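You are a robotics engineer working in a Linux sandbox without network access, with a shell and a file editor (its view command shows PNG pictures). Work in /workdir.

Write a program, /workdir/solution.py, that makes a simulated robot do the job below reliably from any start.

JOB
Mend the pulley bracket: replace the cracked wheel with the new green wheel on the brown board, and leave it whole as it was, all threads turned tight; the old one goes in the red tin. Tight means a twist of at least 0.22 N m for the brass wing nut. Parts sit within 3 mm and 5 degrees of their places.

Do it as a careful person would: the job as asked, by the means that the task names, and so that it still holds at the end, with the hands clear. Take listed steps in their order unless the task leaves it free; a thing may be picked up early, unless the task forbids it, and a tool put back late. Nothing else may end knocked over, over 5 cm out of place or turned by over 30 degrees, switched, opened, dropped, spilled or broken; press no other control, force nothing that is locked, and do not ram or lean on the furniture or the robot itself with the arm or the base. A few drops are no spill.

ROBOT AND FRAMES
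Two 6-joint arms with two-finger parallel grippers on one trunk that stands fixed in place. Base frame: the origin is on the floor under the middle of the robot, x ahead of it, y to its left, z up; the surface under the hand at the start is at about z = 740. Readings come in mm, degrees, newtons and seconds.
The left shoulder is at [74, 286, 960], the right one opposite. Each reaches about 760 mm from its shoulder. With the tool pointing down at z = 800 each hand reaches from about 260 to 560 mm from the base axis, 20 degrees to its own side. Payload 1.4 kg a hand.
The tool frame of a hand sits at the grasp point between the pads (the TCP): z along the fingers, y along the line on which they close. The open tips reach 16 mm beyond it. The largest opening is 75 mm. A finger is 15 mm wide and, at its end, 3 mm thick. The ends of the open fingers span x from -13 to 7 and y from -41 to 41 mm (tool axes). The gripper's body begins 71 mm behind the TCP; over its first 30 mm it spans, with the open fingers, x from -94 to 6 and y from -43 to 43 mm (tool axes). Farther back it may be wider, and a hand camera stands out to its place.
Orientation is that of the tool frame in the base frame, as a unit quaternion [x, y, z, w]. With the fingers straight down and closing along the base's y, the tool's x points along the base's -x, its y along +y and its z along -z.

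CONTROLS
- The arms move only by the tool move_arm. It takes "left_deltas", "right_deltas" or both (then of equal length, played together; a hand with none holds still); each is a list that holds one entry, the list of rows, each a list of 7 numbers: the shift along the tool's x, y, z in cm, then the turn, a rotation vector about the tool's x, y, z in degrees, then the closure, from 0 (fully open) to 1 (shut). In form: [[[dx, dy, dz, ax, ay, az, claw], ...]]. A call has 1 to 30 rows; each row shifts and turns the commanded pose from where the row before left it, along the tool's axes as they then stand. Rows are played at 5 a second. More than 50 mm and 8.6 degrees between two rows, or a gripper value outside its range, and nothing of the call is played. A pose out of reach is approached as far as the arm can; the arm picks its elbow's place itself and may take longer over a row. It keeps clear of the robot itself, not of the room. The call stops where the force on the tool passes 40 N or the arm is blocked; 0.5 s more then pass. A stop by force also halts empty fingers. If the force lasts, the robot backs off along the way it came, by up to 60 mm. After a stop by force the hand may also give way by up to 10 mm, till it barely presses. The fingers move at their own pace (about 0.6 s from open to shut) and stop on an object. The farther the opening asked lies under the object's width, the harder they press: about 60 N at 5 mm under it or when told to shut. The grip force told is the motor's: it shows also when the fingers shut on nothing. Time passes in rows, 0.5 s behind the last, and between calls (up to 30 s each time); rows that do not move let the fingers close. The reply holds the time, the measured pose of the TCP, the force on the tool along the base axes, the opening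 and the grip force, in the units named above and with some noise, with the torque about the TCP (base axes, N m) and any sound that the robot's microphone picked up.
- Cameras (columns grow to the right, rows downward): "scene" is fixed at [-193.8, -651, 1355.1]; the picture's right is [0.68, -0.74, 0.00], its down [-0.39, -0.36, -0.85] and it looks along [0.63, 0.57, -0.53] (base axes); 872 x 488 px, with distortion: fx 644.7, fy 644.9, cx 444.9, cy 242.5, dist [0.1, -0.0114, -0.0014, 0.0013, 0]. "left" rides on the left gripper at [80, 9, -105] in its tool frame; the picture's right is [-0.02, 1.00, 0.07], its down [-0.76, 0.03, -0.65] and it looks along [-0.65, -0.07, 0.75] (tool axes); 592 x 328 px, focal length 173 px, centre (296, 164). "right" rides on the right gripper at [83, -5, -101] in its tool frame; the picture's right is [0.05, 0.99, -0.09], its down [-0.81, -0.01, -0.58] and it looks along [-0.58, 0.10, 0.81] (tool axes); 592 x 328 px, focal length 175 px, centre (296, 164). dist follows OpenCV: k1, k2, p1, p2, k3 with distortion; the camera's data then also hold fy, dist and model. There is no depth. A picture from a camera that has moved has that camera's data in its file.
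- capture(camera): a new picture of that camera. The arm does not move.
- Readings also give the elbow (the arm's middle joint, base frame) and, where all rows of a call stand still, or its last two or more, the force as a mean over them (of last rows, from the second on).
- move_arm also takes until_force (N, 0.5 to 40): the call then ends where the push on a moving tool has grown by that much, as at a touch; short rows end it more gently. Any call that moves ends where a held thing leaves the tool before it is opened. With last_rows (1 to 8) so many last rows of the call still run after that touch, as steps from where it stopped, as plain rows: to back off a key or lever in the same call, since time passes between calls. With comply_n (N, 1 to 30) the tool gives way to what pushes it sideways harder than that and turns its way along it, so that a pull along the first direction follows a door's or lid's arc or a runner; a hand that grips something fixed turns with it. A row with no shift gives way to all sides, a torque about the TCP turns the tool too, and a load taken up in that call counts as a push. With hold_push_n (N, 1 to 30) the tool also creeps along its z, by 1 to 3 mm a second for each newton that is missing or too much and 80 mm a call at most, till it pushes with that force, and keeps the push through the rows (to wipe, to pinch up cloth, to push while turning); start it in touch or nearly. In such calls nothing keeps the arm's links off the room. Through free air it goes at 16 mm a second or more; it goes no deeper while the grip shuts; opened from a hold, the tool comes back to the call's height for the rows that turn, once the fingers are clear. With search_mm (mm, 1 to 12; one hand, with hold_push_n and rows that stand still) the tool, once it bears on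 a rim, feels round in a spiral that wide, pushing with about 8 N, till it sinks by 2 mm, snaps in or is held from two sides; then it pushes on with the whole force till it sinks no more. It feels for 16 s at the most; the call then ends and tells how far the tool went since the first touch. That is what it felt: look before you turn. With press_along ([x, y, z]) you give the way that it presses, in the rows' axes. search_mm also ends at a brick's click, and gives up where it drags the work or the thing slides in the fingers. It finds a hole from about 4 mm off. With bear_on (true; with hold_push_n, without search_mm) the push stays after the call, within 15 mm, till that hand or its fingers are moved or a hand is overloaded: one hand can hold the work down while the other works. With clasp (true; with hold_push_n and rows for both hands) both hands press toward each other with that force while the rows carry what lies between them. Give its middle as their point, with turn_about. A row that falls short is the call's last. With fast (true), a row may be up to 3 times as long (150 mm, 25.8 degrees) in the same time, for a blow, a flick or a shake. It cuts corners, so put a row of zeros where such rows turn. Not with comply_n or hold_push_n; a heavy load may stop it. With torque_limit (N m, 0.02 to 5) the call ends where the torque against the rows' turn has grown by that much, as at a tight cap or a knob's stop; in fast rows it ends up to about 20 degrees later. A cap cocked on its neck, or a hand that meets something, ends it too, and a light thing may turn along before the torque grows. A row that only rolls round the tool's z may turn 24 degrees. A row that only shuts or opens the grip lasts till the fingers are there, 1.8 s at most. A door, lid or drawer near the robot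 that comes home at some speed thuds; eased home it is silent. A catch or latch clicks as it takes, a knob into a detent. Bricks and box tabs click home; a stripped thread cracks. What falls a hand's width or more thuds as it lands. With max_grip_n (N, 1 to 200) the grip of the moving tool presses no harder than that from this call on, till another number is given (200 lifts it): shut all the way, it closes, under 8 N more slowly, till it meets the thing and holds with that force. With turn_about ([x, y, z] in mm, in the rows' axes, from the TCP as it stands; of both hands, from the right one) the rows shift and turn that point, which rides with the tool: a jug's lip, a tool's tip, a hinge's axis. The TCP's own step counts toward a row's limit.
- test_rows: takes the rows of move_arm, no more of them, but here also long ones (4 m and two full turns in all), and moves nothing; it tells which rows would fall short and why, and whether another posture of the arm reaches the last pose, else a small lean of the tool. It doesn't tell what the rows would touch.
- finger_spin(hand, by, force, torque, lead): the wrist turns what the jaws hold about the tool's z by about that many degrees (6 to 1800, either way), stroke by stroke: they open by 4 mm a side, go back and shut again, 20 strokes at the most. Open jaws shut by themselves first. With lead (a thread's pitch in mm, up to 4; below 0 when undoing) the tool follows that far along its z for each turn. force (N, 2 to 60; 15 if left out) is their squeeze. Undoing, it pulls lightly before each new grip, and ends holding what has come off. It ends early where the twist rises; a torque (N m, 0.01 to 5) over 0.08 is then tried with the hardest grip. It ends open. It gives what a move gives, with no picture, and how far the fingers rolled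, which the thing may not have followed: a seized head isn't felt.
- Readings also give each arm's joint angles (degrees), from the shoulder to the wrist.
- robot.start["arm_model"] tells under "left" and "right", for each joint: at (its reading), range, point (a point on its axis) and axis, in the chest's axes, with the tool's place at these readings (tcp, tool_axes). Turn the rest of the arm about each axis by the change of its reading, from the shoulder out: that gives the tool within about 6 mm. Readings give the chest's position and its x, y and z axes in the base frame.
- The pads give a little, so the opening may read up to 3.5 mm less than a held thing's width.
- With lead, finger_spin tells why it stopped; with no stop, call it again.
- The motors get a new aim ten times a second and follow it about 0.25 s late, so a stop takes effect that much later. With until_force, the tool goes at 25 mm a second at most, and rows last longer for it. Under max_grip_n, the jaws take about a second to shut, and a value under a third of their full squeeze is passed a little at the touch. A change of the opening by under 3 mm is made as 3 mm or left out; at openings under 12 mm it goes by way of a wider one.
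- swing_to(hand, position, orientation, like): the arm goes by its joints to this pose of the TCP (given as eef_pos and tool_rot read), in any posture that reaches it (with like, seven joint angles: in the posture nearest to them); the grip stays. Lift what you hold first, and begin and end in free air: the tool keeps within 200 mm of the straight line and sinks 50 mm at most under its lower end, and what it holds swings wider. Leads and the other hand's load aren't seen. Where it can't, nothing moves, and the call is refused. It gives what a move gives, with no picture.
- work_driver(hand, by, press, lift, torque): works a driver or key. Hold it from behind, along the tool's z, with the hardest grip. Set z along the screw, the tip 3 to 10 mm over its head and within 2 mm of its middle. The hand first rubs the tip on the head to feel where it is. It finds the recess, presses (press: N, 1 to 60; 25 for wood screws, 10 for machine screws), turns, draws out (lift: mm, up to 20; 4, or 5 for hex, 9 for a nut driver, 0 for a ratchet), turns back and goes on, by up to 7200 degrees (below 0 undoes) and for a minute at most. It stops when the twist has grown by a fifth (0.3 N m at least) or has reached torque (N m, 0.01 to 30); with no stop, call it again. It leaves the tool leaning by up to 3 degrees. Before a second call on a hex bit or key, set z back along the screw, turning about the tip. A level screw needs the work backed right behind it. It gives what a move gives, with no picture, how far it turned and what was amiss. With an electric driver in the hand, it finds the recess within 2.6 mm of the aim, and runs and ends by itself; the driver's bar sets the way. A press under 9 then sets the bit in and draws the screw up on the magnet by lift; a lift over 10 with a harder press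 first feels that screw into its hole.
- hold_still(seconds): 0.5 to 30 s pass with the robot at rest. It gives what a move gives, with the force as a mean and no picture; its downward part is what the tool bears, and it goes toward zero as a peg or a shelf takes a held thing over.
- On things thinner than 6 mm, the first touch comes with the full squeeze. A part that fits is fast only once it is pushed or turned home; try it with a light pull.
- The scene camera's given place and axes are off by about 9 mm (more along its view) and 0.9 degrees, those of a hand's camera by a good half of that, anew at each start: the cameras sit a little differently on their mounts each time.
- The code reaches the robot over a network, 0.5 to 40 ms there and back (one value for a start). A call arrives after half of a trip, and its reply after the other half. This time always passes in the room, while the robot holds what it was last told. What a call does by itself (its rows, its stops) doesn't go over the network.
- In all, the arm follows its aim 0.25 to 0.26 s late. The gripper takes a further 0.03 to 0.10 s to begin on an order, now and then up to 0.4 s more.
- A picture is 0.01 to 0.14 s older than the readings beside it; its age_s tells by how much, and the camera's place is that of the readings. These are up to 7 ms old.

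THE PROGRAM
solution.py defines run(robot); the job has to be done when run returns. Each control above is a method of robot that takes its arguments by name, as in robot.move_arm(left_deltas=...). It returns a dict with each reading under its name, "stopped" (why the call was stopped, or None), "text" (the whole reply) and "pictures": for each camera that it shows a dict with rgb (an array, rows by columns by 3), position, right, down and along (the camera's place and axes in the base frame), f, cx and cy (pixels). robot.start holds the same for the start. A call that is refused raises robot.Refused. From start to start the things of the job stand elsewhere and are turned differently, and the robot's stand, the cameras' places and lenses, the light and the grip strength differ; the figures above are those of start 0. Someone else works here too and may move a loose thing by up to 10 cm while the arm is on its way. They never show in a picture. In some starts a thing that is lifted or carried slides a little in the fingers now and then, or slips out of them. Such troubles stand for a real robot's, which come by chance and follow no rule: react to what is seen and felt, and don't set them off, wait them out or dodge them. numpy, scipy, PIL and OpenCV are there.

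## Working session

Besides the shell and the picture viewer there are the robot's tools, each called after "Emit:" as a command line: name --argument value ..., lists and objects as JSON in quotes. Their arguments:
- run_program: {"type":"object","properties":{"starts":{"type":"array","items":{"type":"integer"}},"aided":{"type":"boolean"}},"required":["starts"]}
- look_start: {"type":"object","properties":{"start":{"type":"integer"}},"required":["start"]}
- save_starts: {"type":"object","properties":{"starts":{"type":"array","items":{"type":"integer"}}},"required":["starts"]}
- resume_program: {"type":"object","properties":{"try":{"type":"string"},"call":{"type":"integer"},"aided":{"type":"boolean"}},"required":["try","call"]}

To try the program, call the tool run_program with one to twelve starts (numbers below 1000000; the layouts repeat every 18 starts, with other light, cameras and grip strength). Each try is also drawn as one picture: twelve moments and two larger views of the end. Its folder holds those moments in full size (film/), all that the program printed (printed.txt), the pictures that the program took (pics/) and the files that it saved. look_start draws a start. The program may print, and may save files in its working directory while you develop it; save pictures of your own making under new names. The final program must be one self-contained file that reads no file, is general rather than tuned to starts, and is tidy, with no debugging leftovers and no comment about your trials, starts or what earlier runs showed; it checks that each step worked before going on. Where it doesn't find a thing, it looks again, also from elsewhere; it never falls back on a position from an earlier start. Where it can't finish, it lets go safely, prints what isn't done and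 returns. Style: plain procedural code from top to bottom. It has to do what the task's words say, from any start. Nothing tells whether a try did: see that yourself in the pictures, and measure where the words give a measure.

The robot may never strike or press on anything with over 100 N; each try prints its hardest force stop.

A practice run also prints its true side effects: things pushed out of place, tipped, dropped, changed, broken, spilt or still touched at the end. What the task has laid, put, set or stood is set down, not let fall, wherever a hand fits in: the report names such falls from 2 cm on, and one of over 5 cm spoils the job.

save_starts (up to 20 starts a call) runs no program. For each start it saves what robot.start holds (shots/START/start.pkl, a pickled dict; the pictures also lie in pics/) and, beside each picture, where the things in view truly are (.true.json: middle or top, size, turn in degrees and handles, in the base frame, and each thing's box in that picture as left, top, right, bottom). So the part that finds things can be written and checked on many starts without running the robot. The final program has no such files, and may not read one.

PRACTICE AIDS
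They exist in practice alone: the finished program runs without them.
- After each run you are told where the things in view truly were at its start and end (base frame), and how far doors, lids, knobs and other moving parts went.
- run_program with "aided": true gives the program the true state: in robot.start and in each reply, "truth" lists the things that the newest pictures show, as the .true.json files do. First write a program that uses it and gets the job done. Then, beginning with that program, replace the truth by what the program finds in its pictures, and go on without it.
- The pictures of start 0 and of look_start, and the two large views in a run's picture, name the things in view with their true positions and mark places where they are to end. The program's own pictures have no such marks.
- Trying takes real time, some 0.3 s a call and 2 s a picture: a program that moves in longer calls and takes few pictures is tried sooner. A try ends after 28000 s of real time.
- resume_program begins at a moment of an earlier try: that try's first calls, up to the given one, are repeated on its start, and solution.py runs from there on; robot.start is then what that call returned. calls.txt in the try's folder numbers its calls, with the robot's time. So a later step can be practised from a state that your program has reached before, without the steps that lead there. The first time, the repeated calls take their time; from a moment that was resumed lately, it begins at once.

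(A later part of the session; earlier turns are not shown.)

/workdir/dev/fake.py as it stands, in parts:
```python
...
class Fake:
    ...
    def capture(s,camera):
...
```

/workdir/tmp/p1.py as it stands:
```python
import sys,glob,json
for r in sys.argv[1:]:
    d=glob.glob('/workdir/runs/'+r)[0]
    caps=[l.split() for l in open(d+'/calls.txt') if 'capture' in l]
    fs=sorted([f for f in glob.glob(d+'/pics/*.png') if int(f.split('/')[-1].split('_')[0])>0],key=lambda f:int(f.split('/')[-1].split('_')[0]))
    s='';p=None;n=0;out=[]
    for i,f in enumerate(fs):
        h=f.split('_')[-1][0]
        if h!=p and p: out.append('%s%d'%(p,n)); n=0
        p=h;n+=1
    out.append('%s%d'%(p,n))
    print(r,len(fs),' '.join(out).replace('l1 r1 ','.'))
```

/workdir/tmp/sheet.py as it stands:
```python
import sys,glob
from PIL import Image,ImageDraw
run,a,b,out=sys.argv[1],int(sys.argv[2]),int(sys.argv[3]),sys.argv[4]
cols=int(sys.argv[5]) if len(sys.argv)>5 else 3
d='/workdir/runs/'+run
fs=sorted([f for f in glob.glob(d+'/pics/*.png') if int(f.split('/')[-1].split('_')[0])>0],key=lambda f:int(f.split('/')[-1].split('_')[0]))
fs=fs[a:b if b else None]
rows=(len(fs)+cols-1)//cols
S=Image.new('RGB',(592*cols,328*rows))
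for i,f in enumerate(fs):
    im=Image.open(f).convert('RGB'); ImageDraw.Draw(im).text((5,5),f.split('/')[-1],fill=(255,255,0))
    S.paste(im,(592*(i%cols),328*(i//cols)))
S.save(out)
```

View /workdir/tmp/m3.png

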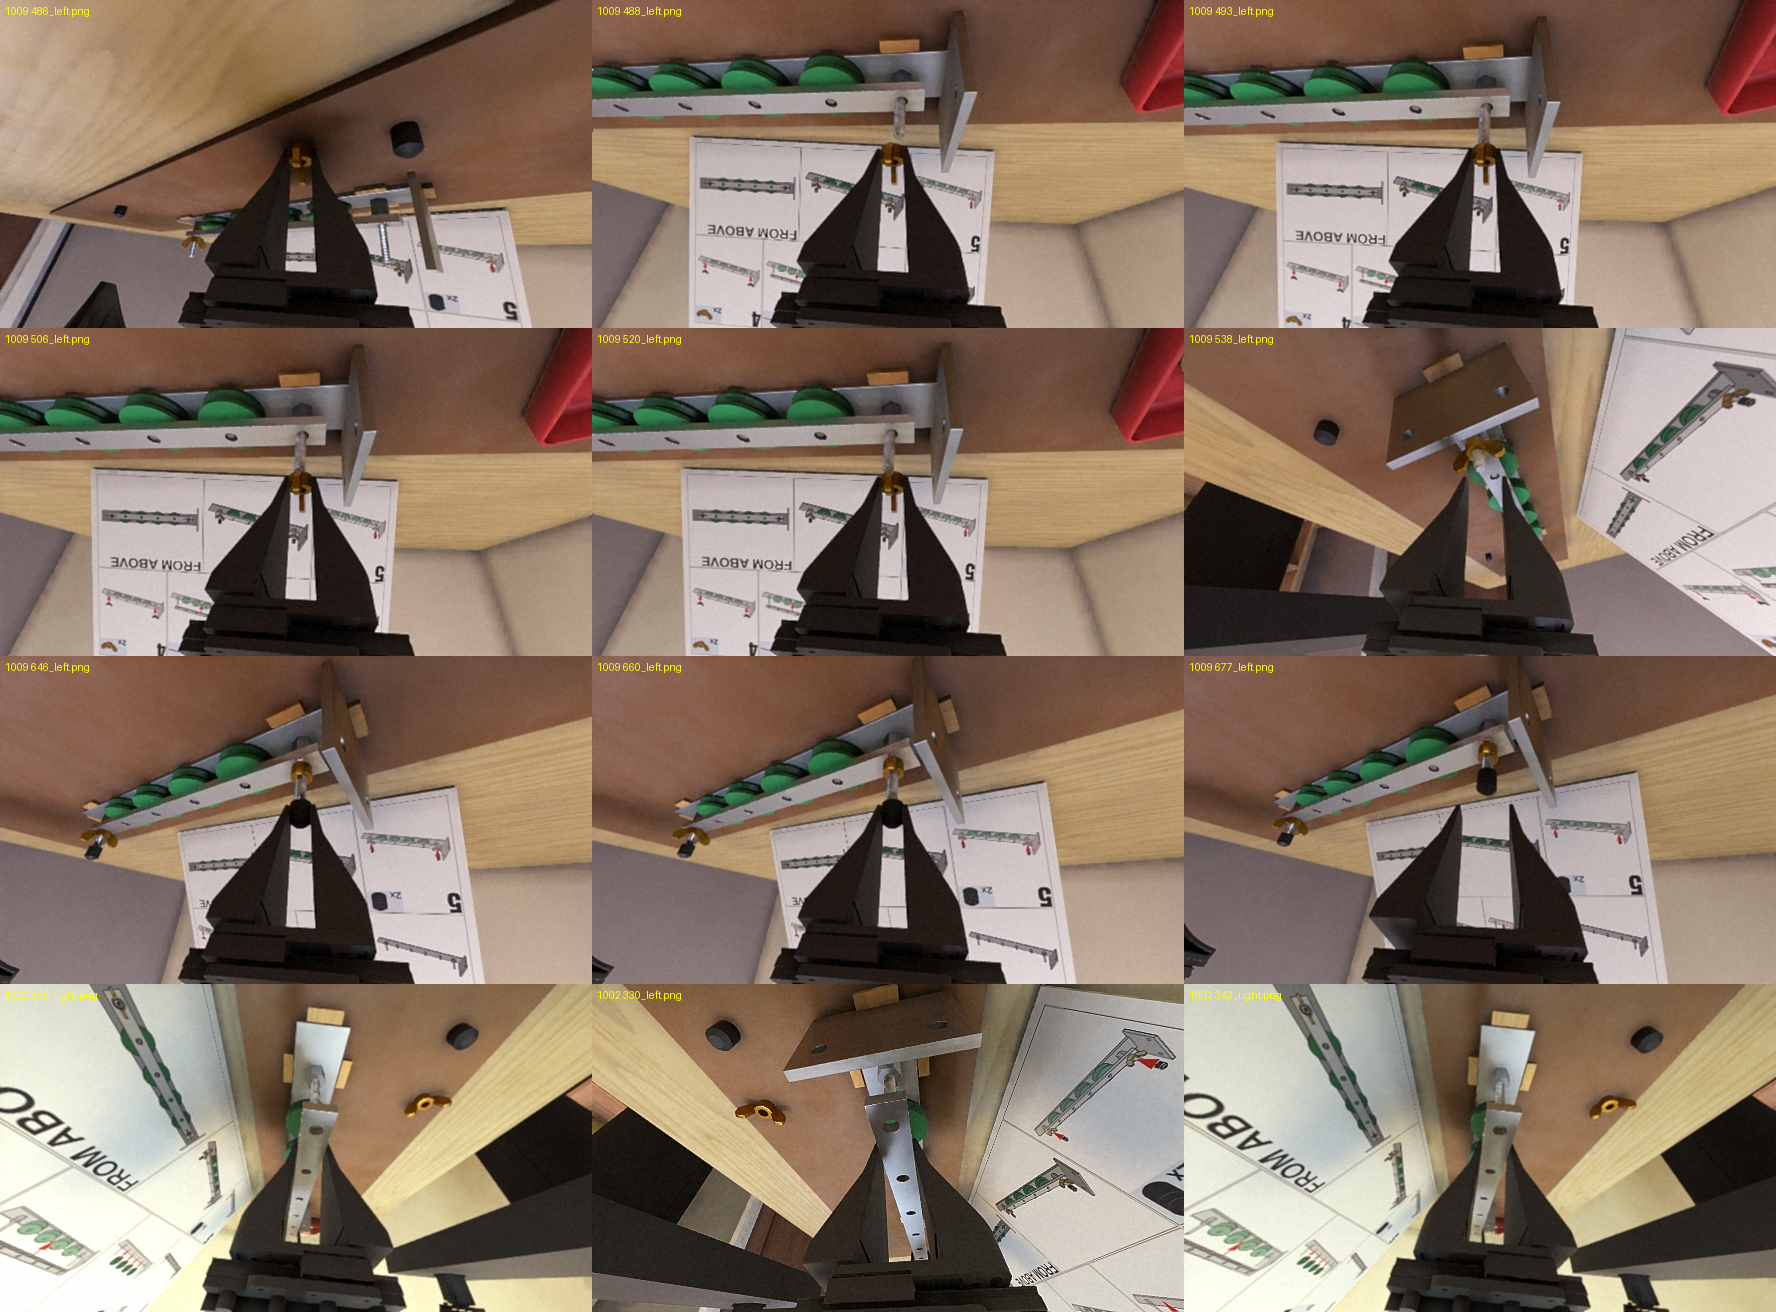

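```bash
cd /workdir && grep capture runs/028_start1006/calls.txt | tail -42 | head -14; tail -2 runs/028_start1006/calls.txt
cat > solution.py <<'E'
def run(robot):
    for thing in robot.capture(camera="scene")["truth"]:
        if "nut" in str(thing):
            print(thing)
E
```

```text
320 446.8 s capture
324 451.8 s capture
327 453.8 s capture
330 456.1 s capture
332 459.5 s capture
337 463.1 s capture
355 479.0 s capture
357 481.1 s capture
359 482.9 s capture
360 483.1 s capture
369 521.4 s capture
376 549.5 s capture
378 551.9 s capture
410 582.5 s capture
573 785.8 s capture
574 787.6 s move_arm
```

Emit:
resume_program --try "028_start1006" --call 355 --aided true

```text
start 1006: the program ran to its end; ended at 479 s after 1 calls; force stops 0; side effects: none; picture: runs/029_start1006/film.png
truly, at the start (base frame, mm): green wheel middle [508.0, -14.0, 754.0], turned -89.0 degrees; green wheel middle [509.0, -80.0, 754.0], turned -89.0 degrees; green wheel middle [635.0, -392.0, 740.0], turned -119.0 degrees; green wheel middle [512.0, -212.0, 754.0], turned -89.0 degrees; keeper bar middle [510.0, -113.0, 767.0], turned -89.0 degrees; brass wing nut middle [507.0, 42.0, 781.0], turned -89.0 degrees; thread cap middle [507.0, 42.0, 804.0], turned -89.0 degrees; brass wing nut middle [514.0, -268.0, 781.0], turned -89.0 degrees; thread cap middle [514.0, -268.0, 804.0], turned -89.0 degrees; cracked wheel middle [511.0, -146.0, 754.0], turned -89.0 degrees; red tin top [487.0, 237.0, 744.0], turned -88.0 degrees; red tin middle [487.0, 237.0, 755.0], turned -88.0 degrees; hall door middle [19.0, -883.0, 991.0], turned to 0.0 degrees (shut 0.0, open 100.0)
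truly, at the end (base frame, mm): green wheel middle [508.0, -14.0, 754.0], turned -89.0 degrees; green wheel middle [509.0, -80.0, 754.0], turned -89.0 degrees; green wheel middle [511.0, -146.0, 754.0], turned -94.0 degrees; green wheel middle [512.0, -211.0, 754.0], turned -89.0 degrees; keeper bar middle [510.0, -113.0, 767.0], turned -89.0 degrees; thread cap middle [397.0, 83.0, 748.0], turned -123.0 degrees; brass wing nut middle [513.0, -268.0, 789.0], turned -154.0 degrees; thread cap middle [407.0, -316.0, 748.0], turned -92.0 degrees; cracked wheel middle [492.0, 238.0, 752.0], turned -44.0 degrees; red tin top [487.0, 238.0, 744.0], turned -88.0 degrees; red tin middle [487.0, 238.0, 755.0], turned -88.0 degrees; brown board middle [470.0, -113.0, 739.0], turned -89.0 degrees; washing line bracket middle [510.0, -113.0, 775.0], turned -89.0 degrees; pulley bracket leaflet middle [710.0, -94.0, 864.0], turned -87.0 degrees
truly, parts that move: hall door turns from 0 (shut) to 100 (open) degrees: 0 at the start, 0 to 0 on the way, 0 at the end
{'name': 'brass wing nut', 'centre': [513.0, -268.0, 789.0], 'size': [40.0, 16.0, 20.0], 'yaw': -154.0, 'tilt': 0, 'foot_top_z': [779.0, 799.0]}
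```

Emit:
resume_program --try "028_start1006" --call 574 --aided true

```text
start 1006: the program ran to its end; ended at 788 s after 1 calls; force stops 0; side effects: none; picture: runs/030_start1006/film.png
truly, at the start (base frame, mm): green wheel middle [508.0, -14.0, 754.0], turned -89.0 degrees; green wheel middle [509.0, -80.0, 754.0], turned -89.0 degrees; green wheel middle [635.0, -392.0, 740.0], turned -119.0 degrees; green wheel middle [512.0, -212.0, 754.0], turned -89.0 degrees; keeper bar middle [510.0, -113.0, 767.0], turned -89.0 degrees; brass wing nut middle [507.0, 42.0, 781.0], turned -89.0 degrees; thread cap middle [507.0, 42.0, 804.0], turned -89.0 degrees; brass wing nut middle [514.0, -268.0, 781.0], turned -89.0 degrees; thread cap middle [514.0, -268.0, 804.0], turned -89.0 degrees; cracked wheel middle [511.0, -146.0, 754.0], turned -89.0 degrees; red tin top [487.0, 237.0, 744.0], turned -88.0 degrees; red tin middle [487.0, 237.0, 755.0], turned -88.0 degrees; hall door middle [19.0, -883.0, 991.0], turned to 0.0 degrees (shut 0.0, open 100.0)
truly, at the end (base frame, mm): green wheel middle [508.0, -14.0, 754.0], turned -89.0 degrees; green wheel middle [509.0, -80.0, 754.0], turned -89.0 degrees; green wheel middle [511.0, -146.0, 754.0], turned -94.0 degrees; green wheel middle [512.0, -212.0, 754.0], turned -89.0 degrees; keeper bar middle [510.0, -114.0, 767.0], turned -89.0 degrees; brass wing nut middle [506.0, 42.0, 781.0], turned 147.0 degrees; thread cap middle [506.0, 42.0, 804.0], turned -130.0 degrees; brass wing nut middle [513.0, -268.0, 781.0], turned -177.0 degrees; thread cap middle [513.0, -268.0, 804.0], turned -85.0 degrees; cracked wheel middle [492.0, 238.0, 752.0], turned -44.0 degrees; red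 tin top [487.0, 237.0, 744.0], turned -88.0 degrees; red tin middle [487.0, 237.0, 755.0], turned -88.0 degrees; washing line bracket middle [510.0, -113.0, 775.0], turned -89.0 degrees; brown board middle [470.0, -114.0, 739.0], turned -89.0 degrees; pulley bracket leaflet middle [710.0, -94.0, 864.0], turned -87.0 degrees
truly, parts that move: hall door turns from 0 (shut) to 100 (open) degrees: 0 at the start, 0 to 0 on the way, 0 at the end
{'name': 'brass wing nut', 'centre': [506.0, 42.0, 781.0], 'size': [40.0, 16.0, 20.0], 'yaw': 147.0, 'tilt': 0, 'foot_top_z': [771.0, 791.0]}
{'name': 'brass wing nut', 'centre': [513.0, -268.0, 781.0], 'size': [40.0, 16.0, 20.0], 'yaw': -177.0, 'tilt': 0, 'foot_top_z': [771.0, 791.0]}
```

```bash
cd /workdir && cp dev/final_028.py solution.py && md5sum solution.py runs/028_start1006/solution.py
```

```text
a262f6d14317dc0fd76395430d55cf35  solution.py
a262f6d14317dc0fd76395430d55cf35  runs/028_start1006/solution.py
```

Emit:
run_program --starts '[1010,1011,1012,1013,1014,1015,1016,1017,1018,1019,1020,1021]'

```text
start 1010: the program ran to its end; ended at 751 s after 555 calls; force stops 0; side effects: none; picture: runs/031_start1010/film.png
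truly, at the start (base frame, mm): green wheel middle [538.0, 77.0, 756.0], turned -92.0 degrees; green wheel middle [536.0, 11.0, 756.0], turned -92.0 degrees; green wheel middle [477.0, -321.0, 750.0], turned 142.0 degrees; green wheel middle [532.0, -121.0, 756.0], turned -92.0 degrees; keeper bar middle [535.0, -22.0, 769.0], turned -92.0 degrees; brass wing nut middle [539.0, 133.0, 783.0], turned -92.0 degrees; thread cap middle [539.0, 133.0, 806.0], turned -92.0 degrees; brass wing nut middle [531.0, -177.0, 783.0], turned -92.0 degrees; thread cap middle [531.0, -177.0, 806.0], turned -92.0 degrees; cracked wheel middle [534.0, -55.0, 756.0], turned -92.0 degrees; red tin top [515.0, 335.0, 746.0], turned 32.0 degrees; red tin middle [515.0, 335.0, 757.0], turned 32.0 degrees; hall door middle [6.0, -767.0, 993.0], turned to 0.0 degrees (shut 0.0, open 100.0)
truly, at the end (base frame, mm): green wheel middle [538.0, 77.0, 756.0], turned -92.0 degrees; green wheel middle [536.0, 11.0, 756.0], turned -92.0 degrees; green wheel middle [533.0, -55.0, 756.0], turned 172.0 degrees; green wheel middle [532.0, -121.0, 756.0], turned -92.0 degrees; keeper bar middle [536.0, -21.0, 769.0], turned -91.0 degrees; brass wing nut middle [539.0, 133.0, 783.0], turned 160.0 degrees; thread cap middle [539.0, 133.0, 806.0], turned -109.0 degrees; brass wing nut middle [531.0, -177.0, 783.0], turned 16.0 degrees; thread cap middle [531.0, -177.0, 806.0], turned -72.0 degrees; cracked wheel middle [514.0, 334.0, 754.0], turned -76.0 degrees; red tin top [515.0, 335.0, 746.0], turned 32.0 degrees; red tin middle [515.0, 335.0, 757.0], turned 32.0 degrees; washing line bracket middle [535.0, -22.0, 777.0], turned -92.0 degrees; brown board middle [495.0, -21.0, 741.0], turned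 -92.0 degrees; pulley bracket leaflet middle [732.0, 28.0, 866.0], turned -92.0 degrees
truly, parts that move: hall door turns from 0 (shut) to 100 (open) degrees: 0 at the start, 0 to 0 on the way, 0 at the end

start 1011: the program ran to its end; ended at 723 s after 547 calls; force stops 0; side effects: none; picture: runs/031_start1011/film.png
truly, at the start (base frame, mm): green wheel middle [508.0, 112.0, 754.0], turned -92.0 degrees; green wheel middle [506.0, 46.0, 754.0], turned -92.0 degrees; green wheel middle [382.0, -280.0, 748.0], turned 59.0 degrees; green wheel middle [502.0, -86.0, 754.0], turned -92.0 degrees; keeper bar middle [505.0, 13.0, 767.0], turned -92.0 degrees; brass wing nut middle [510.0, 168.0, 781.0], turned -92.0 degrees; thread cap middle [510.0, 168.0, 804.0], turned -92.0 degrees; brass wing nut middle [500.0, -142.0, 781.0], turned -92.0 degrees; thread cap middle [500.0, -142.0, 804.0], turned -92.0 degrees; cracked wheel middle [504.0, -20.0, 754.0], turned -92.0 degrees; red tin top [470.0, 347.0, 744.0], turned 0.0 degrees; hall door lever middle [263.0, -739.0, 1012.0], turned to -0.0 degrees (shut 0.0, open 40.0); washing line bracket middle [505.0, 13.0, 775.0], turned -92.0 degrees; red tin middle [470.0, 347.0, 755.0], turned 0.0 degrees; brown board middle [465.0, 14.0, 739.0], turned -92.0 degrees; hall door middle [-26.0, -730.0, 991.0], turned to 0.0 degrees (shut 0.0, open 100.0)
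truly, at the end (base frame, mm): green wheel middle [508.0, 112.0, 754.0], turned -92.0 degrees; green wheel middle [506.0, 46.0, 754.0], turned -92.0 degrees; green wheel middle [503.0, -20.0, 754.0], turned 89.0 degrees; green wheel middle [502.0, -86.0, 754.0], turned -92.0 degrees; keeper bar middle [505.0, 13.0, 767.0], turned -92.0 degrees; brass wing nut middle [510.0, 168.0, 781.0], turned 162.0 degrees; thread cap middle [510.0, 168.0, 804.0], turned -106.0 degrees; brass wing nut middle [500.0, -142.0, 781.0], turned 18.0 degrees; thread cap middle [500.0, -142.0, 804.0], turned -70.0 degrees; cracked wheel middle [469.0, 347.0, 752.0], turned -24.0 degrees; red tin top [470.0, 347.0, 744.0], turned 0.0 degrees; red tin middle [470.0, 347.0, 755.0], turned 0.0 degrees; washing line bracket middle [505.0, 13.0, 775.0], turned -92.0 degrees; brown board middle [465.0, 14.0, 739.0], turned -92.0 degrees; pulley bracket leaflet middle [710.0, 22.0, 864.0], turned -92.0 degrees
truly, parts that move: hall door lever turns from 0 (shut) to 40 (open) degrees: -0 at the start, -0 to -0 on the way, -0 at the end; hall door turns from 0 (shut) to 100 (open) degrees: 0 at the start, 0 to 0 on the way, 0 at the end

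start 1012: the program ran to its end; ended at 730 s after 547 calls; force stops 0; side effects: none; picture: runs/031_start1012/film.png
truly, at the start (base frame, mm): green wheel middle [536.0, 59.0, 770.0], turned -90.0 degrees; green wheel middle [536.0, -7.0, 770.0], turned -90.0 degrees; green wheel middle [473.0, -303.0, 764.0], turned -73.0 degrees; green wheel middle [536.0, -139.0, 770.0], turned -90.0 degrees; keeper bar middle [536.0, -40.0, 783.0], turned -90.0 degrees; brass wing nut middle [536.0, 115.0, 797.0], turned -90.0 degrees; thread cap middle [536.0, 115.0, 820.0], turned -90.0 degrees; brass wing nut middle [537.0, -195.0, 797.0], turned -90.0 degrees; thread cap middle [537.0, -195.0, 820.0], turned -90.0 degrees; cracked wheel middle [536.0, -73.0, 770.0], turned -90.0 degrees; red tin top [502.0, 317.0, 760.0], turned -158.0 degrees; washing line bracket middle [536.0, -40.0, 791.0], turned -90.0 degrees; brown board middle [496.0, -40.0, 755.0], turned -90.0 degrees; red tin middle [502.0, 317.0, 771.0], turned -158.0 degrees; hall door middle [31.0, -800.0, 1007.0], turned to 0.0 degrees (shut 0.0, open 100.0)
truly, at the end (base frame, mm): green wheel middle [535.0, 59.0, 770.0], turned -90.0 degrees; green wheel middle [535.0, -7.0, 770.0], turned -90.0 degrees; green wheel middle [535.0, -73.0, 770.0], turned -47.0 degrees; green wheel middle [536.0, -139.0, 770.0], turned -90.0 degrees; keeper bar middle [536.0, -40.0, 783.0], turned -90.0 degrees; brass wing nut middle [535.0, 115.0, 797.0], turned 155.0 degrees; thread cap middle [535.0, 115.0, 820.0], turned -111.0 degrees; brass wing nut middle [536.0, -195.0, 797.0], turned 11.0 degrees; thread cap middle [536.0, -195.0, 820.0], turned -77.0 degrees; cracked wheel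 middle [504.0, 317.0, 768.0], turned -75.0 degrees; red tin middle [502.0, 317.0, 771.0], turned -158.0 degrees; washing line bracket middle [535.0, -40.0, 791.0], turned -90.0 degrees; brown board middle [496.0, -40.0, 755.0], turned -90.0 degrees; pulley bracket leaflet middle [740.0, -60.0, 880.0], turned -92.0 degrees
truly, parts that move: hall door turns from 0 (shut) to 100 (open) degrees: 0 at the start, 0 to 0 on the way, 0 at the end

start 1013: the program ran to its end; ended at 746 s after 558 calls; force stops 0; side effects: none; picture: runs/031_start1013/film.png
truly, at the start (base frame, mm): green wheel middle [510.0, 110.0, 766.0], turned -84.0 degrees; green wheel middle [517.0, 45.0, 766.0], turned -84.0 degrees; green wheel middle [525.0, -279.0, 760.0], turned -47.0 degrees; green wheel middle [530.0, -87.0, 766.0], turned -84.0 degrees; keeper bar middle [520.0, 12.0, 780.0], turned -84.0 degrees; brass wing nut middle [505.0, 166.0, 794.0], turned -84.0 degrees; thread cap middle [505.0, 166.0, 816.0], turned -84.0 degrees; brass wing nut middle [536.0, -143.0, 794.0], turned -84.0 degrees; thread cap middle [536.0, -143.0, 816.0], turned -84.0 degrees; cracked wheel middle [524.0, -21.0, 766.0], turned -84.0 degrees; red tin top [451.0, 342.0, 756.0], turned -95.0 degrees; red tin middle [451.0, 342.0, 767.0], turned -95.0 degrees; hall door middle [90.0, -794.0, 1003.0], turned to 0.0 degrees (shut 0.0, open 100.0)
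truly, at the end (base frame, mm): green wheel middle [510.0, 110.0, 766.0], turned -84.0 degrees; green wheel middle [517.0, 44.0, 766.0], turned -84.0 degrees; green wheel middle [524.0, -21.0, 766.0], turned -16.0 degrees; green wheel middle [530.0, -87.0, 766.0], turned -84.0 degrees; keeper bar middle [520.0, 10.0, 780.0], turned -84.0 degrees; brass wing nut middle [504.0, 166.0, 794.0], turned 165.0 degrees; thread cap middle [504.0, 166.0, 816.0], turned -107.0 degrees; brass wing nut middle [535.0, -143.0, 794.0], turned 21.0 degrees; thread cap middle [535.0, -143.0, 816.0], turned -67.0 degrees; cracked wheel middle [448.0, 341.0, 764.0], turned -54.0 degrees; red tin middle [451.0, 342.0, 767.0], turned -95.0 degrees; washing line bracket middle [520.0, 11.0, 787.0], turned -84.0 degrees; brown board middle [480.0, 8.0, 751.0], turned -84.0 degrees; pulley bracket leaflet middle [731.0, -17.0, 877.0], turned -78.0 degrees
truly, parts that move: hall door turns from 0 (shut) to 100 (open) degrees: 0 at the start, 0 to 0 on the way, 0 at the end

start 1014: the program ran to its end; ended at 796 s after 571 calls; force stops 0; side effects: none; picture: runs/031_start1014/film.png
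truly, at the start (base frame, mm): green wheel middle [420.0, 265.0, 768.0], turned -76.0 degrees; green wheel middle [436.0, 201.0, 768.0], turned -76.0 degrees; green wheel middle [587.0, -78.0, 760.0], turned 26.0 degrees; green wheel middle [467.0, 73.0, 768.0], turned -76.0 degrees; keeper bar middle [443.0, 169.0, 782.0], turned -76.0 degrees; brass wing nut middle [407.0, 320.0, 796.0], turned -76.0 degrees; thread cap middle [407.0, 320.0, 819.0], turned -76.0 degrees; brass wing nut middle [480.0, 18.0, 796.0], turned -76.0 degrees; thread cap middle [480.0, 18.0, 819.0], turned -76.0 degrees; cracked wheel middle [451.0, 137.0, 768.0], turned -76.0 degrees; red tin top [331.0, 521.0, 758.0], turned 64.0 degrees; red tin middle [331.0, 521.0, 769.0], turned 64.0 degrees; hall door lever middle [409.0, -620.0, 1027.0], turned to -0.0 degrees (shut 0.0, open 40.0); washing line bracket middle [443.0, 169.0, 789.0], turned -76.0 degrees; brown board middle [404.0, 160.0, 753.0], turned -76.0 degrees; hall door middle [128.0, -688.0, 1005.0], turned to 0.0 degrees (shut 0.0, open 100.0)
truly, at the end (base frame, mm): green wheel middle [420.0, 265.0, 768.0], turned -76.0 degrees; green wheel middle [435.0, 201.0, 768.0], turned -76.0 degrees; green wheel middle [451.0, 136.0, 768.0], turned 61.0 degrees; green wheel middle [466.0, 72.0, 768.0], turned -77.0 degrees; keeper bar middle [444.0, 168.0, 782.0], turned -77.0 degrees; brass wing nut middle [407.0, 319.0, 796.0], turned -177.0 degrees; thread cap middle [407.0, 319.0, 819.0], turned -88.0 degrees; brass wing nut middle [479.0, 18.0, 796.0], turned 35.0 degrees; thread cap middle [479.0, 18.0, 819.0], turned -54.0 degrees; cracked wheel middle [329.0, 521.0, 766.0], turned -42.0 degrees; red tin top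 [331.0, 520.0, 758.0], turned 64.0 degrees; red tin middle [331.0, 520.0, 769.0], turned 64.0 degrees; washing line bracket middle [443.0, 169.0, 789.0], turned -76.0 degrees; brown board middle [404.0, 160.0, 753.0], turned -76.0 degrees; pulley bracket leaflet middle [631.0, 218.0, 879.0], turned -75.0 degrees
truly, parts that move: hall door lever turns from 0 (shut) to 40 (open) degrees: -0 at the start, -0 to -0 on the way, -0 at the end; hall door turns from 0 (shut) to 100 (open) degrees: 0 at the start, 0 to 0 on the way, 0 at the end

start 1015: the program ran to its end; ended at 737 s after 546 calls; force stops 0; side effects: none; picture: runs/031_start1015/film.png
truly, at the start (base frame, mm): green wheel middle [469.0, 52.0, 760.0], turned -92.0 degrees; green wheel middle [466.0, -14.0, 760.0], turned -92.0 degrees; green wheel middle [494.0, -427.0, 754.0], turned -2.0 degrees; green wheel middle [461.0, -146.0, 760.0], turned -92.0 degrees; keeper bar middle [465.0, -47.0, 773.0], turned -92.0 degrees; brass wing nut middle [471.0, 108.0, 787.0], turned -92.0 degrees; thread cap middle [471.0, 108.0, 810.0], turned -92.0 degrees; brass wing nut middle [459.0, -202.0, 787.0], turned -92.0 degrees; thread cap middle [459.0, -202.0, 810.0], turned -92.0 degrees; cracked wheel middle [463.0, -80.0, 760.0], turned -92.0 degrees; red tin top [460.0, 314.0, 750.0], turned 90.0 degrees; washing line bracket middle [465.0, -47.0, 781.0], turned -92.0 degrees; red tin middle [460.0, 314.0, 761.0], turned 90.0 degrees; brown board middle [425.0, -45.0, 745.0], turned -92.0 degrees; pulley bracket leaflet middle [669.0, 8.0, 870.0], turned -94.0 degrees; hall door middle [-72.0, -786.0, 997.0], turned to 0.0 degrees (shut 0.0, open 100.0)
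truly, at the end (base frame, mm): green wheel middle [469.0, 53.0, 760.0], turned -92.0 degrees; green wheel middle [466.0, -13.0, 760.0], turned -92.0 degrees; green wheel middle [463.0, -80.0, 760.0], turned 44.0 degrees; green wheel middle [461.0, -145.0, 760.0], turned -92.0 degrees; keeper bar middle [465.0, -47.0, 773.0], turned -92.0 degrees; brass wing nut middle [471.0, 109.0, 787.0], turned 153.0 degrees; thread cap middle [471.0, 109.0, 810.0], turned -117.0 degrees; brass wing nut middle [459.0, -201.0, 787.0], turned 13.0 degrees; thread cap middle [459.0, -201.0, 810.0], turned -77.0 degrees; cracked wheel middle [458.0, 315.0, 758.0], turned -47.0 degrees; red tin middle [460.0, 314.0, 761.0], turned 90.0 degrees; washing line bracket middle [465.0, -46.0, 781.0], turned -92.0 degrees; brown board middle [425.0, -45.0, 745.0], turned -92.0 degrees; pulley bracket leaflet middle [669.0, 8.0, 870.0], turned -94.0 degrees
truly, parts that move: hall door turns from 0 (shut) to 100 (open) degrees: 0 at the start, 0 to 0 on the way, 0 at the end

start 1016: the program ran to its end; ended at 745 s after 548 calls; force stops 0; side effects: none; picture: runs/031_start1016/film.png
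truly, at the start (base frame, mm): green wheel middle [455.0, 168.0, 768.0], turned -87.0 degrees; green wheel middle [458.0, 102.0, 768.0], turned -87.0 degrees; green wheel middle [479.0, -275.0, 762.0], turned 173.0 degrees; green wheel middle [464.0, -30.0, 768.0], turned -87.0 degrees; keeper bar middle [460.0, 69.0, 781.0], turned -87.0 degrees; brass wing nut middle [453.0, 224.0, 795.0], turned -87.0 degrees; thread cap middle [453.0, 224.0, 818.0], turned -87.0 degrees; brass wing nut middle [467.0, -86.0, 795.0], turned -87.0 degrees; thread cap middle [467.0, -86.0, 818.0], turned -87.0 degrees; cracked wheel middle [461.0, 36.0, 768.0], turned -87.0 degrees; red tin top [398.0, 396.0, 758.0], turned 101.0 degrees; red tin middle [398.0, 396.0, 769.0], turned 101.0 degrees; washing line bracket middle [460.0, 69.0, 789.0], turned -87.0 degrees; brown board middle [420.0, 67.0, 753.0], turned -87.0 degrees; hall door middle [-14.0, -712.0, 1005.0], turned to 0.0 degrees (shut 0.0, open 100.0); pulley bracket leaflet middle [665.0, 93.0, 878.0], turned -93.0 degrees
truly, at the end (base frame, mm): green wheel middle [455.0, 168.0, 768.0], turned -88.0 degrees; green wheel middle [458.0, 102.0, 768.0], turned -88.0 degrees; green wheel middle [461.0, 35.0, 768.0], turned -150.0 degrees; green wheel middle [464.0, -30.0, 768.0], turned -88.0 degrees; keeper bar middle [461.0, 69.0, 781.0], turned -87.0 degrees; brass wing nut middle [453.0, 224.0, 795.0], turned 166.0 degrees; thread cap middle [453.0, 224.0, 818.0], turned -103.0 degrees; brass wing nut middle [467.0, -86.0, 795.0], turned 25.0 degrees; thread cap middle [467.0, -86.0, 818.0], turned -59.0 degrees; cracked wheel middle [397.0, 394.0, 766.0], turned -43.0 degrees; red tin top [398.0, 396.0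, 758.0], turned 101.0 degrees; red tin middle [398.0, 396.0, 769.0], turned 101.0 degrees; washing line bracket middle [460.0, 69.0, 789.0], turned -87.0 degrees; brown board middle [420.0, 67.0, 753.0], turned -87.0 degrees; pulley bracket leaflet middle [665.0, 93.0, 878.0], turned -93.0 degrees
truly, parts that move: hall door turns from 0 (shut) to 100 (open) degrees: 0 at the start, 0 to 0 on the way, 0 at the end

start 1017: the program ran to its end; ended at 336 s after 72 calls; force stops 0; side effects: none; picture: runs/031_start1017/film.png
truly, at the start (base frame, mm): green wheel middle [464.0, 154.0, 762.0], turned -90.0 degrees; green wheel middle [464.0, 88.0, 762.0], turned -90.0 degrees; green wheel middle [538.0, -216.0, 754.0], turned -116.0 degrees; green wheel middle [463.0, -44.0, 762.0], turned -90.0 degrees; keeper bar middle [463.0, 55.0, 775.0], turned -90.0 degrees; brass wing nut middle [464.0, 210.0, 789.0], turned -90.0 degrees; thread cap middle [464.0, 210.0, 812.0], turned -90.0 degrees; brass wing nut middle [463.0, -100.0, 789.0], turned -90.0 degrees; thread cap middle [463.0, -100.0, 812.0], turned -90.0 degrees; cracked wheel middle [463.0, 22.0, 762.0], turned -90.0 degrees; red tin top [426.0, 403.0, 752.0], turned 14.0 degrees; hall door lever middle [240.0, -703.0, 1020.0], turned to -0.0 degrees (shut 0.0, open 40.0); red tin middle [426.0, 403.0, 763.0], turned 14.0 degrees; hall door middle [-49.0, -701.0, 999.0], turned to 0.0 degrees (shut 0.0, open 100.0)
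truly, at the end (base frame, mm): green wheel middle [464.0, 154.0, 762.0], turned -90.0 degrees; green wheel middle [464.0, 88.0, 762.0], turned -90.0 degrees; green wheel middle [538.0, -216.0, 754.0], turned -116.0 degrees; green wheel middle [463.0, -44.0, 762.0], turned -90.0 degrees; keeper bar middle [463.0, 55.0, 775.0], turned -90.0 degrees; brass wing nut middle [464.0, 210.0, 789.0], turned -90.0 degrees; thread cap middle [464.0, 210.0, 812.0], turned -90.0 degrees; brass wing nut middle [463.0, -100.0, 789.0], turned -90.0 degrees; thread cap middle [463.0, -100.0, 812.0], turned -90.0 degrees; cracked wheel middle [463.0, 22.0, 762.0], turned -90.0 degrees; red tin top [426.0, 403.0, 752.0], turned 14.0 degrees; washing line bracket middle [463.0, 55.0, 783.0], turned -90.0 degrees; brown board middle [423.0, 55.0, 747.0], turned -90.0 degrees; red tin middle [426.0, 403.0, 763.0], turned 14.0 degrees; pulley bracket leaflet middle [655.0, 83.0, 872.0], turned -89.0 degrees
truly, parts that move: hall door lever turns from 0 (shut) to 40 (open) degrees: -0 at the start, -0 to -0 on the way, -0 at the end; hall door turns from 0 (shut) to 100 (open) degrees: 0 at the start, 0 to 0 on the way, 0 at the end
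Gave up because the bracket was not found.
Not done: find the bracket, pull the right cap off, pull the left cap off, undo the right nut, undo the left nut, keep the caps and nuts aside, lift the keeper bar off, put the cracked wheel in the tin, fit the new wheel, put the keeper bar back, tighten the right nut, tighten the left nut, push the right cap on, push the left cap on

start 1018: the program ran to its end; ended at 715 s after 535 calls; force stops 0; side effects: none; picture: runs/031_start1018/film.png
truly, at the start (base frame, mm): green wheel middle [451.0, 174.0, 757.0], turned -76.0 degrees; green wheel middle [468.0, 110.0, 757.0], turned -76.0 degrees; green wheel middle [547.0, -268.0, 751.0], turned -103.0 degrees; green wheel middle [500.0, -18.0, 757.0], turned -76.0 degrees; keeper bar middle [476.0, 78.0, 771.0], turned -76.0 degrees; brass wing nut middle [438.0, 228.0, 785.0], turned -76.0 degrees; thread cap middle [438.0, 228.0, 808.0], turned -76.0 degrees; brass wing nut middle [514.0, -72.0, 785.0], turned -76.0 degrees; thread cap middle [514.0, -72.0, 808.0], turned -76.0 degrees; cracked wheel middle [484.0, 46.0, 757.0], turned -76.0 degrees; red tin top [353.0, 405.0, 747.0], turned -35.0 degrees; red tin middle [353.0, 405.0, 758.0], turned -35.0 degrees; hall door lever middle [450.0, -712.0, 1016.0], turned to -0.0 degrees (shut 0.0, open 40.0); hall door middle [170.0, -783.0, 994.0], turned to 0.0 degrees (shut 0.0, open 100.0)
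truly, at the end (base frame, mm): green wheel middle [451.0, 174.0, 757.0], turned -76.0 degrees; green wheel middle [467.0, 110.0, 757.0], turned -76.0 degrees; green wheel middle [483.0, 45.0, 757.0], turned -67.0 degrees; green wheel middle [499.0, -18.0, 757.0], turned -76.0 degrees; keeper bar middle [476.0, 79.0, 771.0], turned -76.0 degrees; brass wing nut middle [437.0, 228.0, 785.0], turned 168.0 degrees; thread cap middle [437.0, 228.0, 808.0], turned -101.0 degrees; brass wing nut middle [513.0, -73.0, 785.0], turned 26.0 degrees; thread cap middle [513.0, -73.0, 808.0], turned -72.0 degrees; cracked wheel middle [351.0, 404.0, 755.0], turned 1.0 degrees; red tin top [353.0, 405.0, 747.0], turned -35.0 degrees; red tin middle [353.0, 405.0, 758.0], turned -35.0 degrees; washing line bracket middle [475.0, 78.0, 778.0], turned -76.0 degrees; brown board middle [437.0, 68.0, 742.0], turned -76.0 degrees; pulley bracket leaflet middle [667.0, 101.0, 868.0], turned -78.0 degrees
truly, parts that move: hall door lever turns from 0 (shut) to 40 (open) degrees: -0 at the start, -0 to -0 on the way, -0 at the end; hall door turns from 0 (shut) to 100 (open) degrees: 0 at the start, 0 to 0 on the way, 0 at the end

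start 1019: the program ran to its end; ended at 731 s after 531 calls; force stops 0; side effects: none; picture: runs/031_start1019/film.png
truly, at the start (base frame, mm): green wheel middle [484.0, 6.0, 769.0], turned -103.0 degrees; green wheel middle [470.0, -58.0, 769.0], turned -103.0 degrees; green wheel middle [321.0, -408.0, 763.0], turned 89.0 degrees; green wheel middle [441.0, -187.0, 769.0], turned -103.0 degrees; keeper bar middle [462.0, -91.0, 783.0], turned -103.0 degrees; brass wing nut middle [496.0, 61.0, 797.0], turned -103.0 degrees; thread cap middle [496.0, 61.0, 820.0], turned -103.0 degrees; brass wing nut middle [429.0, -242.0, 797.0], turned -103.0 degrees; thread cap middle [429.0, -242.0, 820.0], turned -103.0 degrees; cracked wheel middle [455.0, -123.0, 769.0], turned -103.0 degrees; red tin top [534.0, 236.0, 759.0], turned -115.0 degrees; brown board middle [423.0, -82.0, 754.0], turned -103.0 degrees; washing line bracket middle [462.0, -91.0, 790.0], turned -103.0 degrees; red tin middle [534.0, 236.0, 770.0], turned -115.0 degrees; pulley bracket leaflet middle [659.0, -100.0, 880.0], turned -101.0 degrees
truly, at the end (base frame, mm): green wheel middle [483.0, 6.0, 769.0], turned -103.0 degrees; green wheel middle [469.0, -58.0, 769.0], turned -103.0 degrees; green wheel middle [455.0, -123.0, 769.0], turned 135.0 degrees; green wheel middle [440.0, -187.0, 769.0], turned -103.0 degrees; keeper bar middle [462.0, -92.0, 783.0], turned -102.0 degrees; brass wing nut middle [496.0, 61.0, 797.0], turned 153.0 degrees; thread cap middle [496.0, 61.0, 820.0], turned -120.0 degrees; brass wing nut middle [428.0, -242.0, 797.0], turned 10.0 degrees; thread cap middle [428.0, -242.0, 820.0], turned -81.0 degrees; cracked wheel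 middle [533.0, 236.0, 767.0], turned -82.0 degrees; red tin top [534.0, 236.0, 759.0], turned -115.0 degrees; red tin middle [534.0, 236.0, 770.0], turned -115.0 degrees; washing line bracket middle [462.0, -91.0, 790.0], turned -103.0 degrees; brown board middle [423.0, -82.0, 754.0], turned -103.0 degrees; pulley bracket leaflet middle [659.0, -100.0, 880.0], turned -101.0 degrees

start 1020: the program ran to its end; ended at 761 s after 553 calls; force stops 0; side effects: none; picture: runs/031_start1020/film.png
truly, at the start (base frame, mm): green wheel middle [487.0, 73.0, 760.0], turned -93.0 degrees; green wheel middle [483.0, 8.0, 760.0], turned -93.0 degrees; green wheel middle [437.0, -354.0, 754.0], turned 151.0 degrees; green wheel middle [477.0, -124.0, 760.0], turned -93.0 degrees; keeper bar middle [482.0, -25.0, 773.0], turned -93.0 degrees; brass wing nut middle [489.0, 129.0, 787.0], turned -93.0 degrees; thread cap middle [489.0, 129.0, 810.0], turned -93.0 degrees; brass wing nut middle [474.0, -180.0, 787.0], turned -93.0 degrees; thread cap middle [474.0, -180.0, 810.0], turned -93.0 degrees; cracked wheel middle [480.0, -58.0, 760.0], turned -93.0 degrees; red tin top [452.0, 310.0, 750.0], turned 161.0 degrees; washing line bracket middle [482.0, -25.0, 781.0], turned -93.0 degrees; brown board middle [442.0, -23.0, 745.0], turned -93.0 degrees; hall door lever middle [225.0, -773.0, 1018.0], turned to -0.0 degrees (shut 0.0, open 40.0); red tin middle [452.0, 310.0, 761.0], turned 161.0 degrees; pulley bracket leaflet middle [673.0, -63.0, 870.0], turned -95.0 degrees
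truly, at the end (base frame, mm): green wheel middle [487.0, 73.0, 760.0], turned -93.0 degrees; green wheel middle [483.0, 8.0, 760.0], turned -93.0 degrees; green wheel middle [480.0, -58.0, 760.0], turned -173.0 degrees; green wheel middle [477.0, -124.0, 760.0], turned -93.0 degrees; keeper bar middle [483.0, -25.0, 773.0], turned -93.0 degrees; brass wing nut middle [490.0, 129.0, 787.0], turned 156.0 degrees; thread cap middle [490.0, 129.0, 810.0], turned -111.0 degrees; brass wing nut middle [474.0, -180.0, 787.0], turned 16.0 degrees; thread cap middle [474.0, -180.0, 810.0], turned -73.0 degrees; cracked wheel middle [452.0, 310.0, 758.0], turned -27.0 degrees; red tin top [452.0, 310.0, 750.0], turned 161.0 degrees; red tin middle [452.0, 310.0, 761.0], turned 161.0 degrees; washing line bracket middle [482.0, -25.0, 781.0], turned -93.0 degrees; brown board middle [442.0, -24.0, 745.0], turned -93.0 degrees; pulley bracket leaflet middle [673.0, -63.0, 870.0], turned -95.0 degrees
truly, parts that move: hall door lever turns from 0 (shut) to 40 (open) degrees: -0 at the start, -0 to -0 on the way, -0 at the end

start 1021: the program ran to its end; ended at 749 s after 562 calls; force stops 0; side effects: none; picture: runs/031_start1021/film.png
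truly, at the start (base frame, mm): green wheel middle [519.0, 25.0, 772.0], turned -102.0 degrees; green wheel middle [505.0, -39.0, 772.0], turned -102.0 degrees; green wheel middle [426.0, -414.0, 766.0], turned 28.0 degrees; green wheel middle [477.0, -168.0, 772.0], turned -102.0 degrees; keeper bar middle [498.0, -71.0, 785.0], turned -102.0 degrees; brass wing nut middle [531.0, 80.0, 799.0], turned -102.0 degrees; thread cap middle [531.0, 80.0, 822.0], turned -102.0 degrees; brass wing nut middle [465.0, -223.0, 799.0], turned -102.0 degrees; thread cap middle [465.0, -223.0, 822.0], turned -102.0 degrees; cracked wheel middle [491.0, -104.0, 772.0], turned -102.0 degrees; red tin top [538.0, 250.0, 762.0], turned 2.0 degrees; hall door lever middle [121.0, -766.0, 1030.0], turned to -0.0 degrees (shut 0.0, open 40.0); red tin middle [538.0, 250.0, 773.0], turned 2.0 degrees
truly, at the end (base frame, mm): green wheel middle [519.0, 25.0, 772.0], turned -102.0 degrees; green wheel middle [505.0, -39.0, 772.0], turned -102.0 degrees; green wheel middle [490.0, -104.0, 772.0], turned 69.0 degrees; green wheel middle [476.0, -168.0, 772.0], turned -102.0 degrees; keeper bar middle [498.0, -70.0, 785.0], turned -102.0 degrees; brass wing nut middle [531.0, 80.0, 799.0], turned -23.0 degrees; thread cap middle [531.0, 80.0, 822.0], turned -115.0 degrees; brass wing nut middle [464.0, -223.0, 799.0], turned 9.0 degrees; thread cap middle [464.0, -223.0, 822.0], turned -80.0 degrees; cracked wheel middle [536.0, 254.0, 770.0], turned -92.0 degrees; red tin top [539.0, 252.0, 762.0], turned 1.0 degrees; red tin middle [539.0, 252.0, 773.0], turned 1.0 degrees; washing line bracket middle [498.0, -71.0, 793.0], turned -102.0 degrees; brown board middle [459.0, -63.0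, 757.0], turned -102.0 degrees; pulley bracket leaflet middle [672.0, -141.0, 882.0], turned -103.0 degrees
truly, parts that move: hall door lever turns from 0 (shut) to 40 (open) degrees: -0 at the start, -0 to -0 on the way, -0 at the end
```

```bash
cd /workdir; python3 tmp/p1.py $(cd runs; ls -d 031_*); python3 tmp/sheet.py 031_start1017 0 6 tmp/s_1017.png; ls dev dev/src; ls shots | wc -l; ls shots | tr '\n' ' '; nproc
```

```text
031_start1010 118 l3 r3 l4 r6 l2 r3 l2 r2 l3 r9 l10 r1 ....l8 r6 .....l1 r13 l12 r6 l6
031_start1011 118 l3 r3 l4 r6 l2 r3 l2 r2 l3 r9 l10 r1 ....l8 r6 .....l1 r13 l12 r6 l6
031_start1012 118 l3 r3 l4 r6 l2 r3 l2 r2 l3 r9 l10 r1 ....l8 r6 .....l1 r13 l12 r6 l6
031_start1013 125 l3 r3 l4 r6 l2 r3 l2 r2 l3 r9 l10 r1 ....l4 r3 l8 r6 .....l1 r13 l12 r6 l6
031_start1014 126 l3 r3 l4 r6 l2 r3 l2 r2 l3 r9 l10 r1 ....l8 r7 l1 r6 .....l1 r13 l12 r6 l6
031_start1015 118 l3 r3 l4 r6 l2 r3 l2 r2 l3 r9 l10 r1 ....l8 r6 .....l1 r13 l12 r6 l6
031_start1016 118 l3 r3 l4 r6 l2 r3 l2 r2 l3 r9 l10 r1 ....l8 r6 .....l1 r13 l12 r6 l6
031_start1017 36 l3 r3 l3 r3 l3 r3 l3 r3 l3 r3 l3 r3
031_start1018 118 l3 r3 l4 r6 l2 r3 l2 r2 l3 r9 l10 r1 ....l8 r6 .....l1 r13 l12 r6 l6
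031_start1019 118 l3 r3 l4 r6 l2 r3 l2 r2 l3 r9 l10 r1 ....l8 r6 .....l1 r13 l12 r6 l6
031_start1020 118 l3 r3 l4 r6 l2 r3 l2 r2 l3 r9 l10 r1 ....l8 r6 .....l1 r13 l12 r6 l6
031_start1021 122 l3 r3 l4 r6 l2 r3 l2 r2 l3 r9 l10 r1 ....l8 r6 .......l1 r13 l12 r6 l6
dev:
base0.py
build.sh
devkit.py
ds.py
e1.py
e2.py
e3.py
e4.py
e5.py
e6.py
e7.py
e8.py
ed.py
fake.py
final_028.py
fk
fl
lf
lg
lint.py
lr
mont.py
mv.py
replay.py
rv.py
sl.py
src
src_019
src_020
src_023
src_028
t1.py
t2.py
t3.py
t4.py
t5.py
t6.py
t7.py
tr.py
vis0.py
x1.py
x2.py
x3.py
x4.py
x5.py

dev/src:
a_head.py
b_arm.py
c_shapes.py
d_vision.py
e_parts.py
f_handle.py
g_job.py
18
0 1 10 11 12 13 14 15 16 17 2 3 4 5 6 7 8 9 2
```

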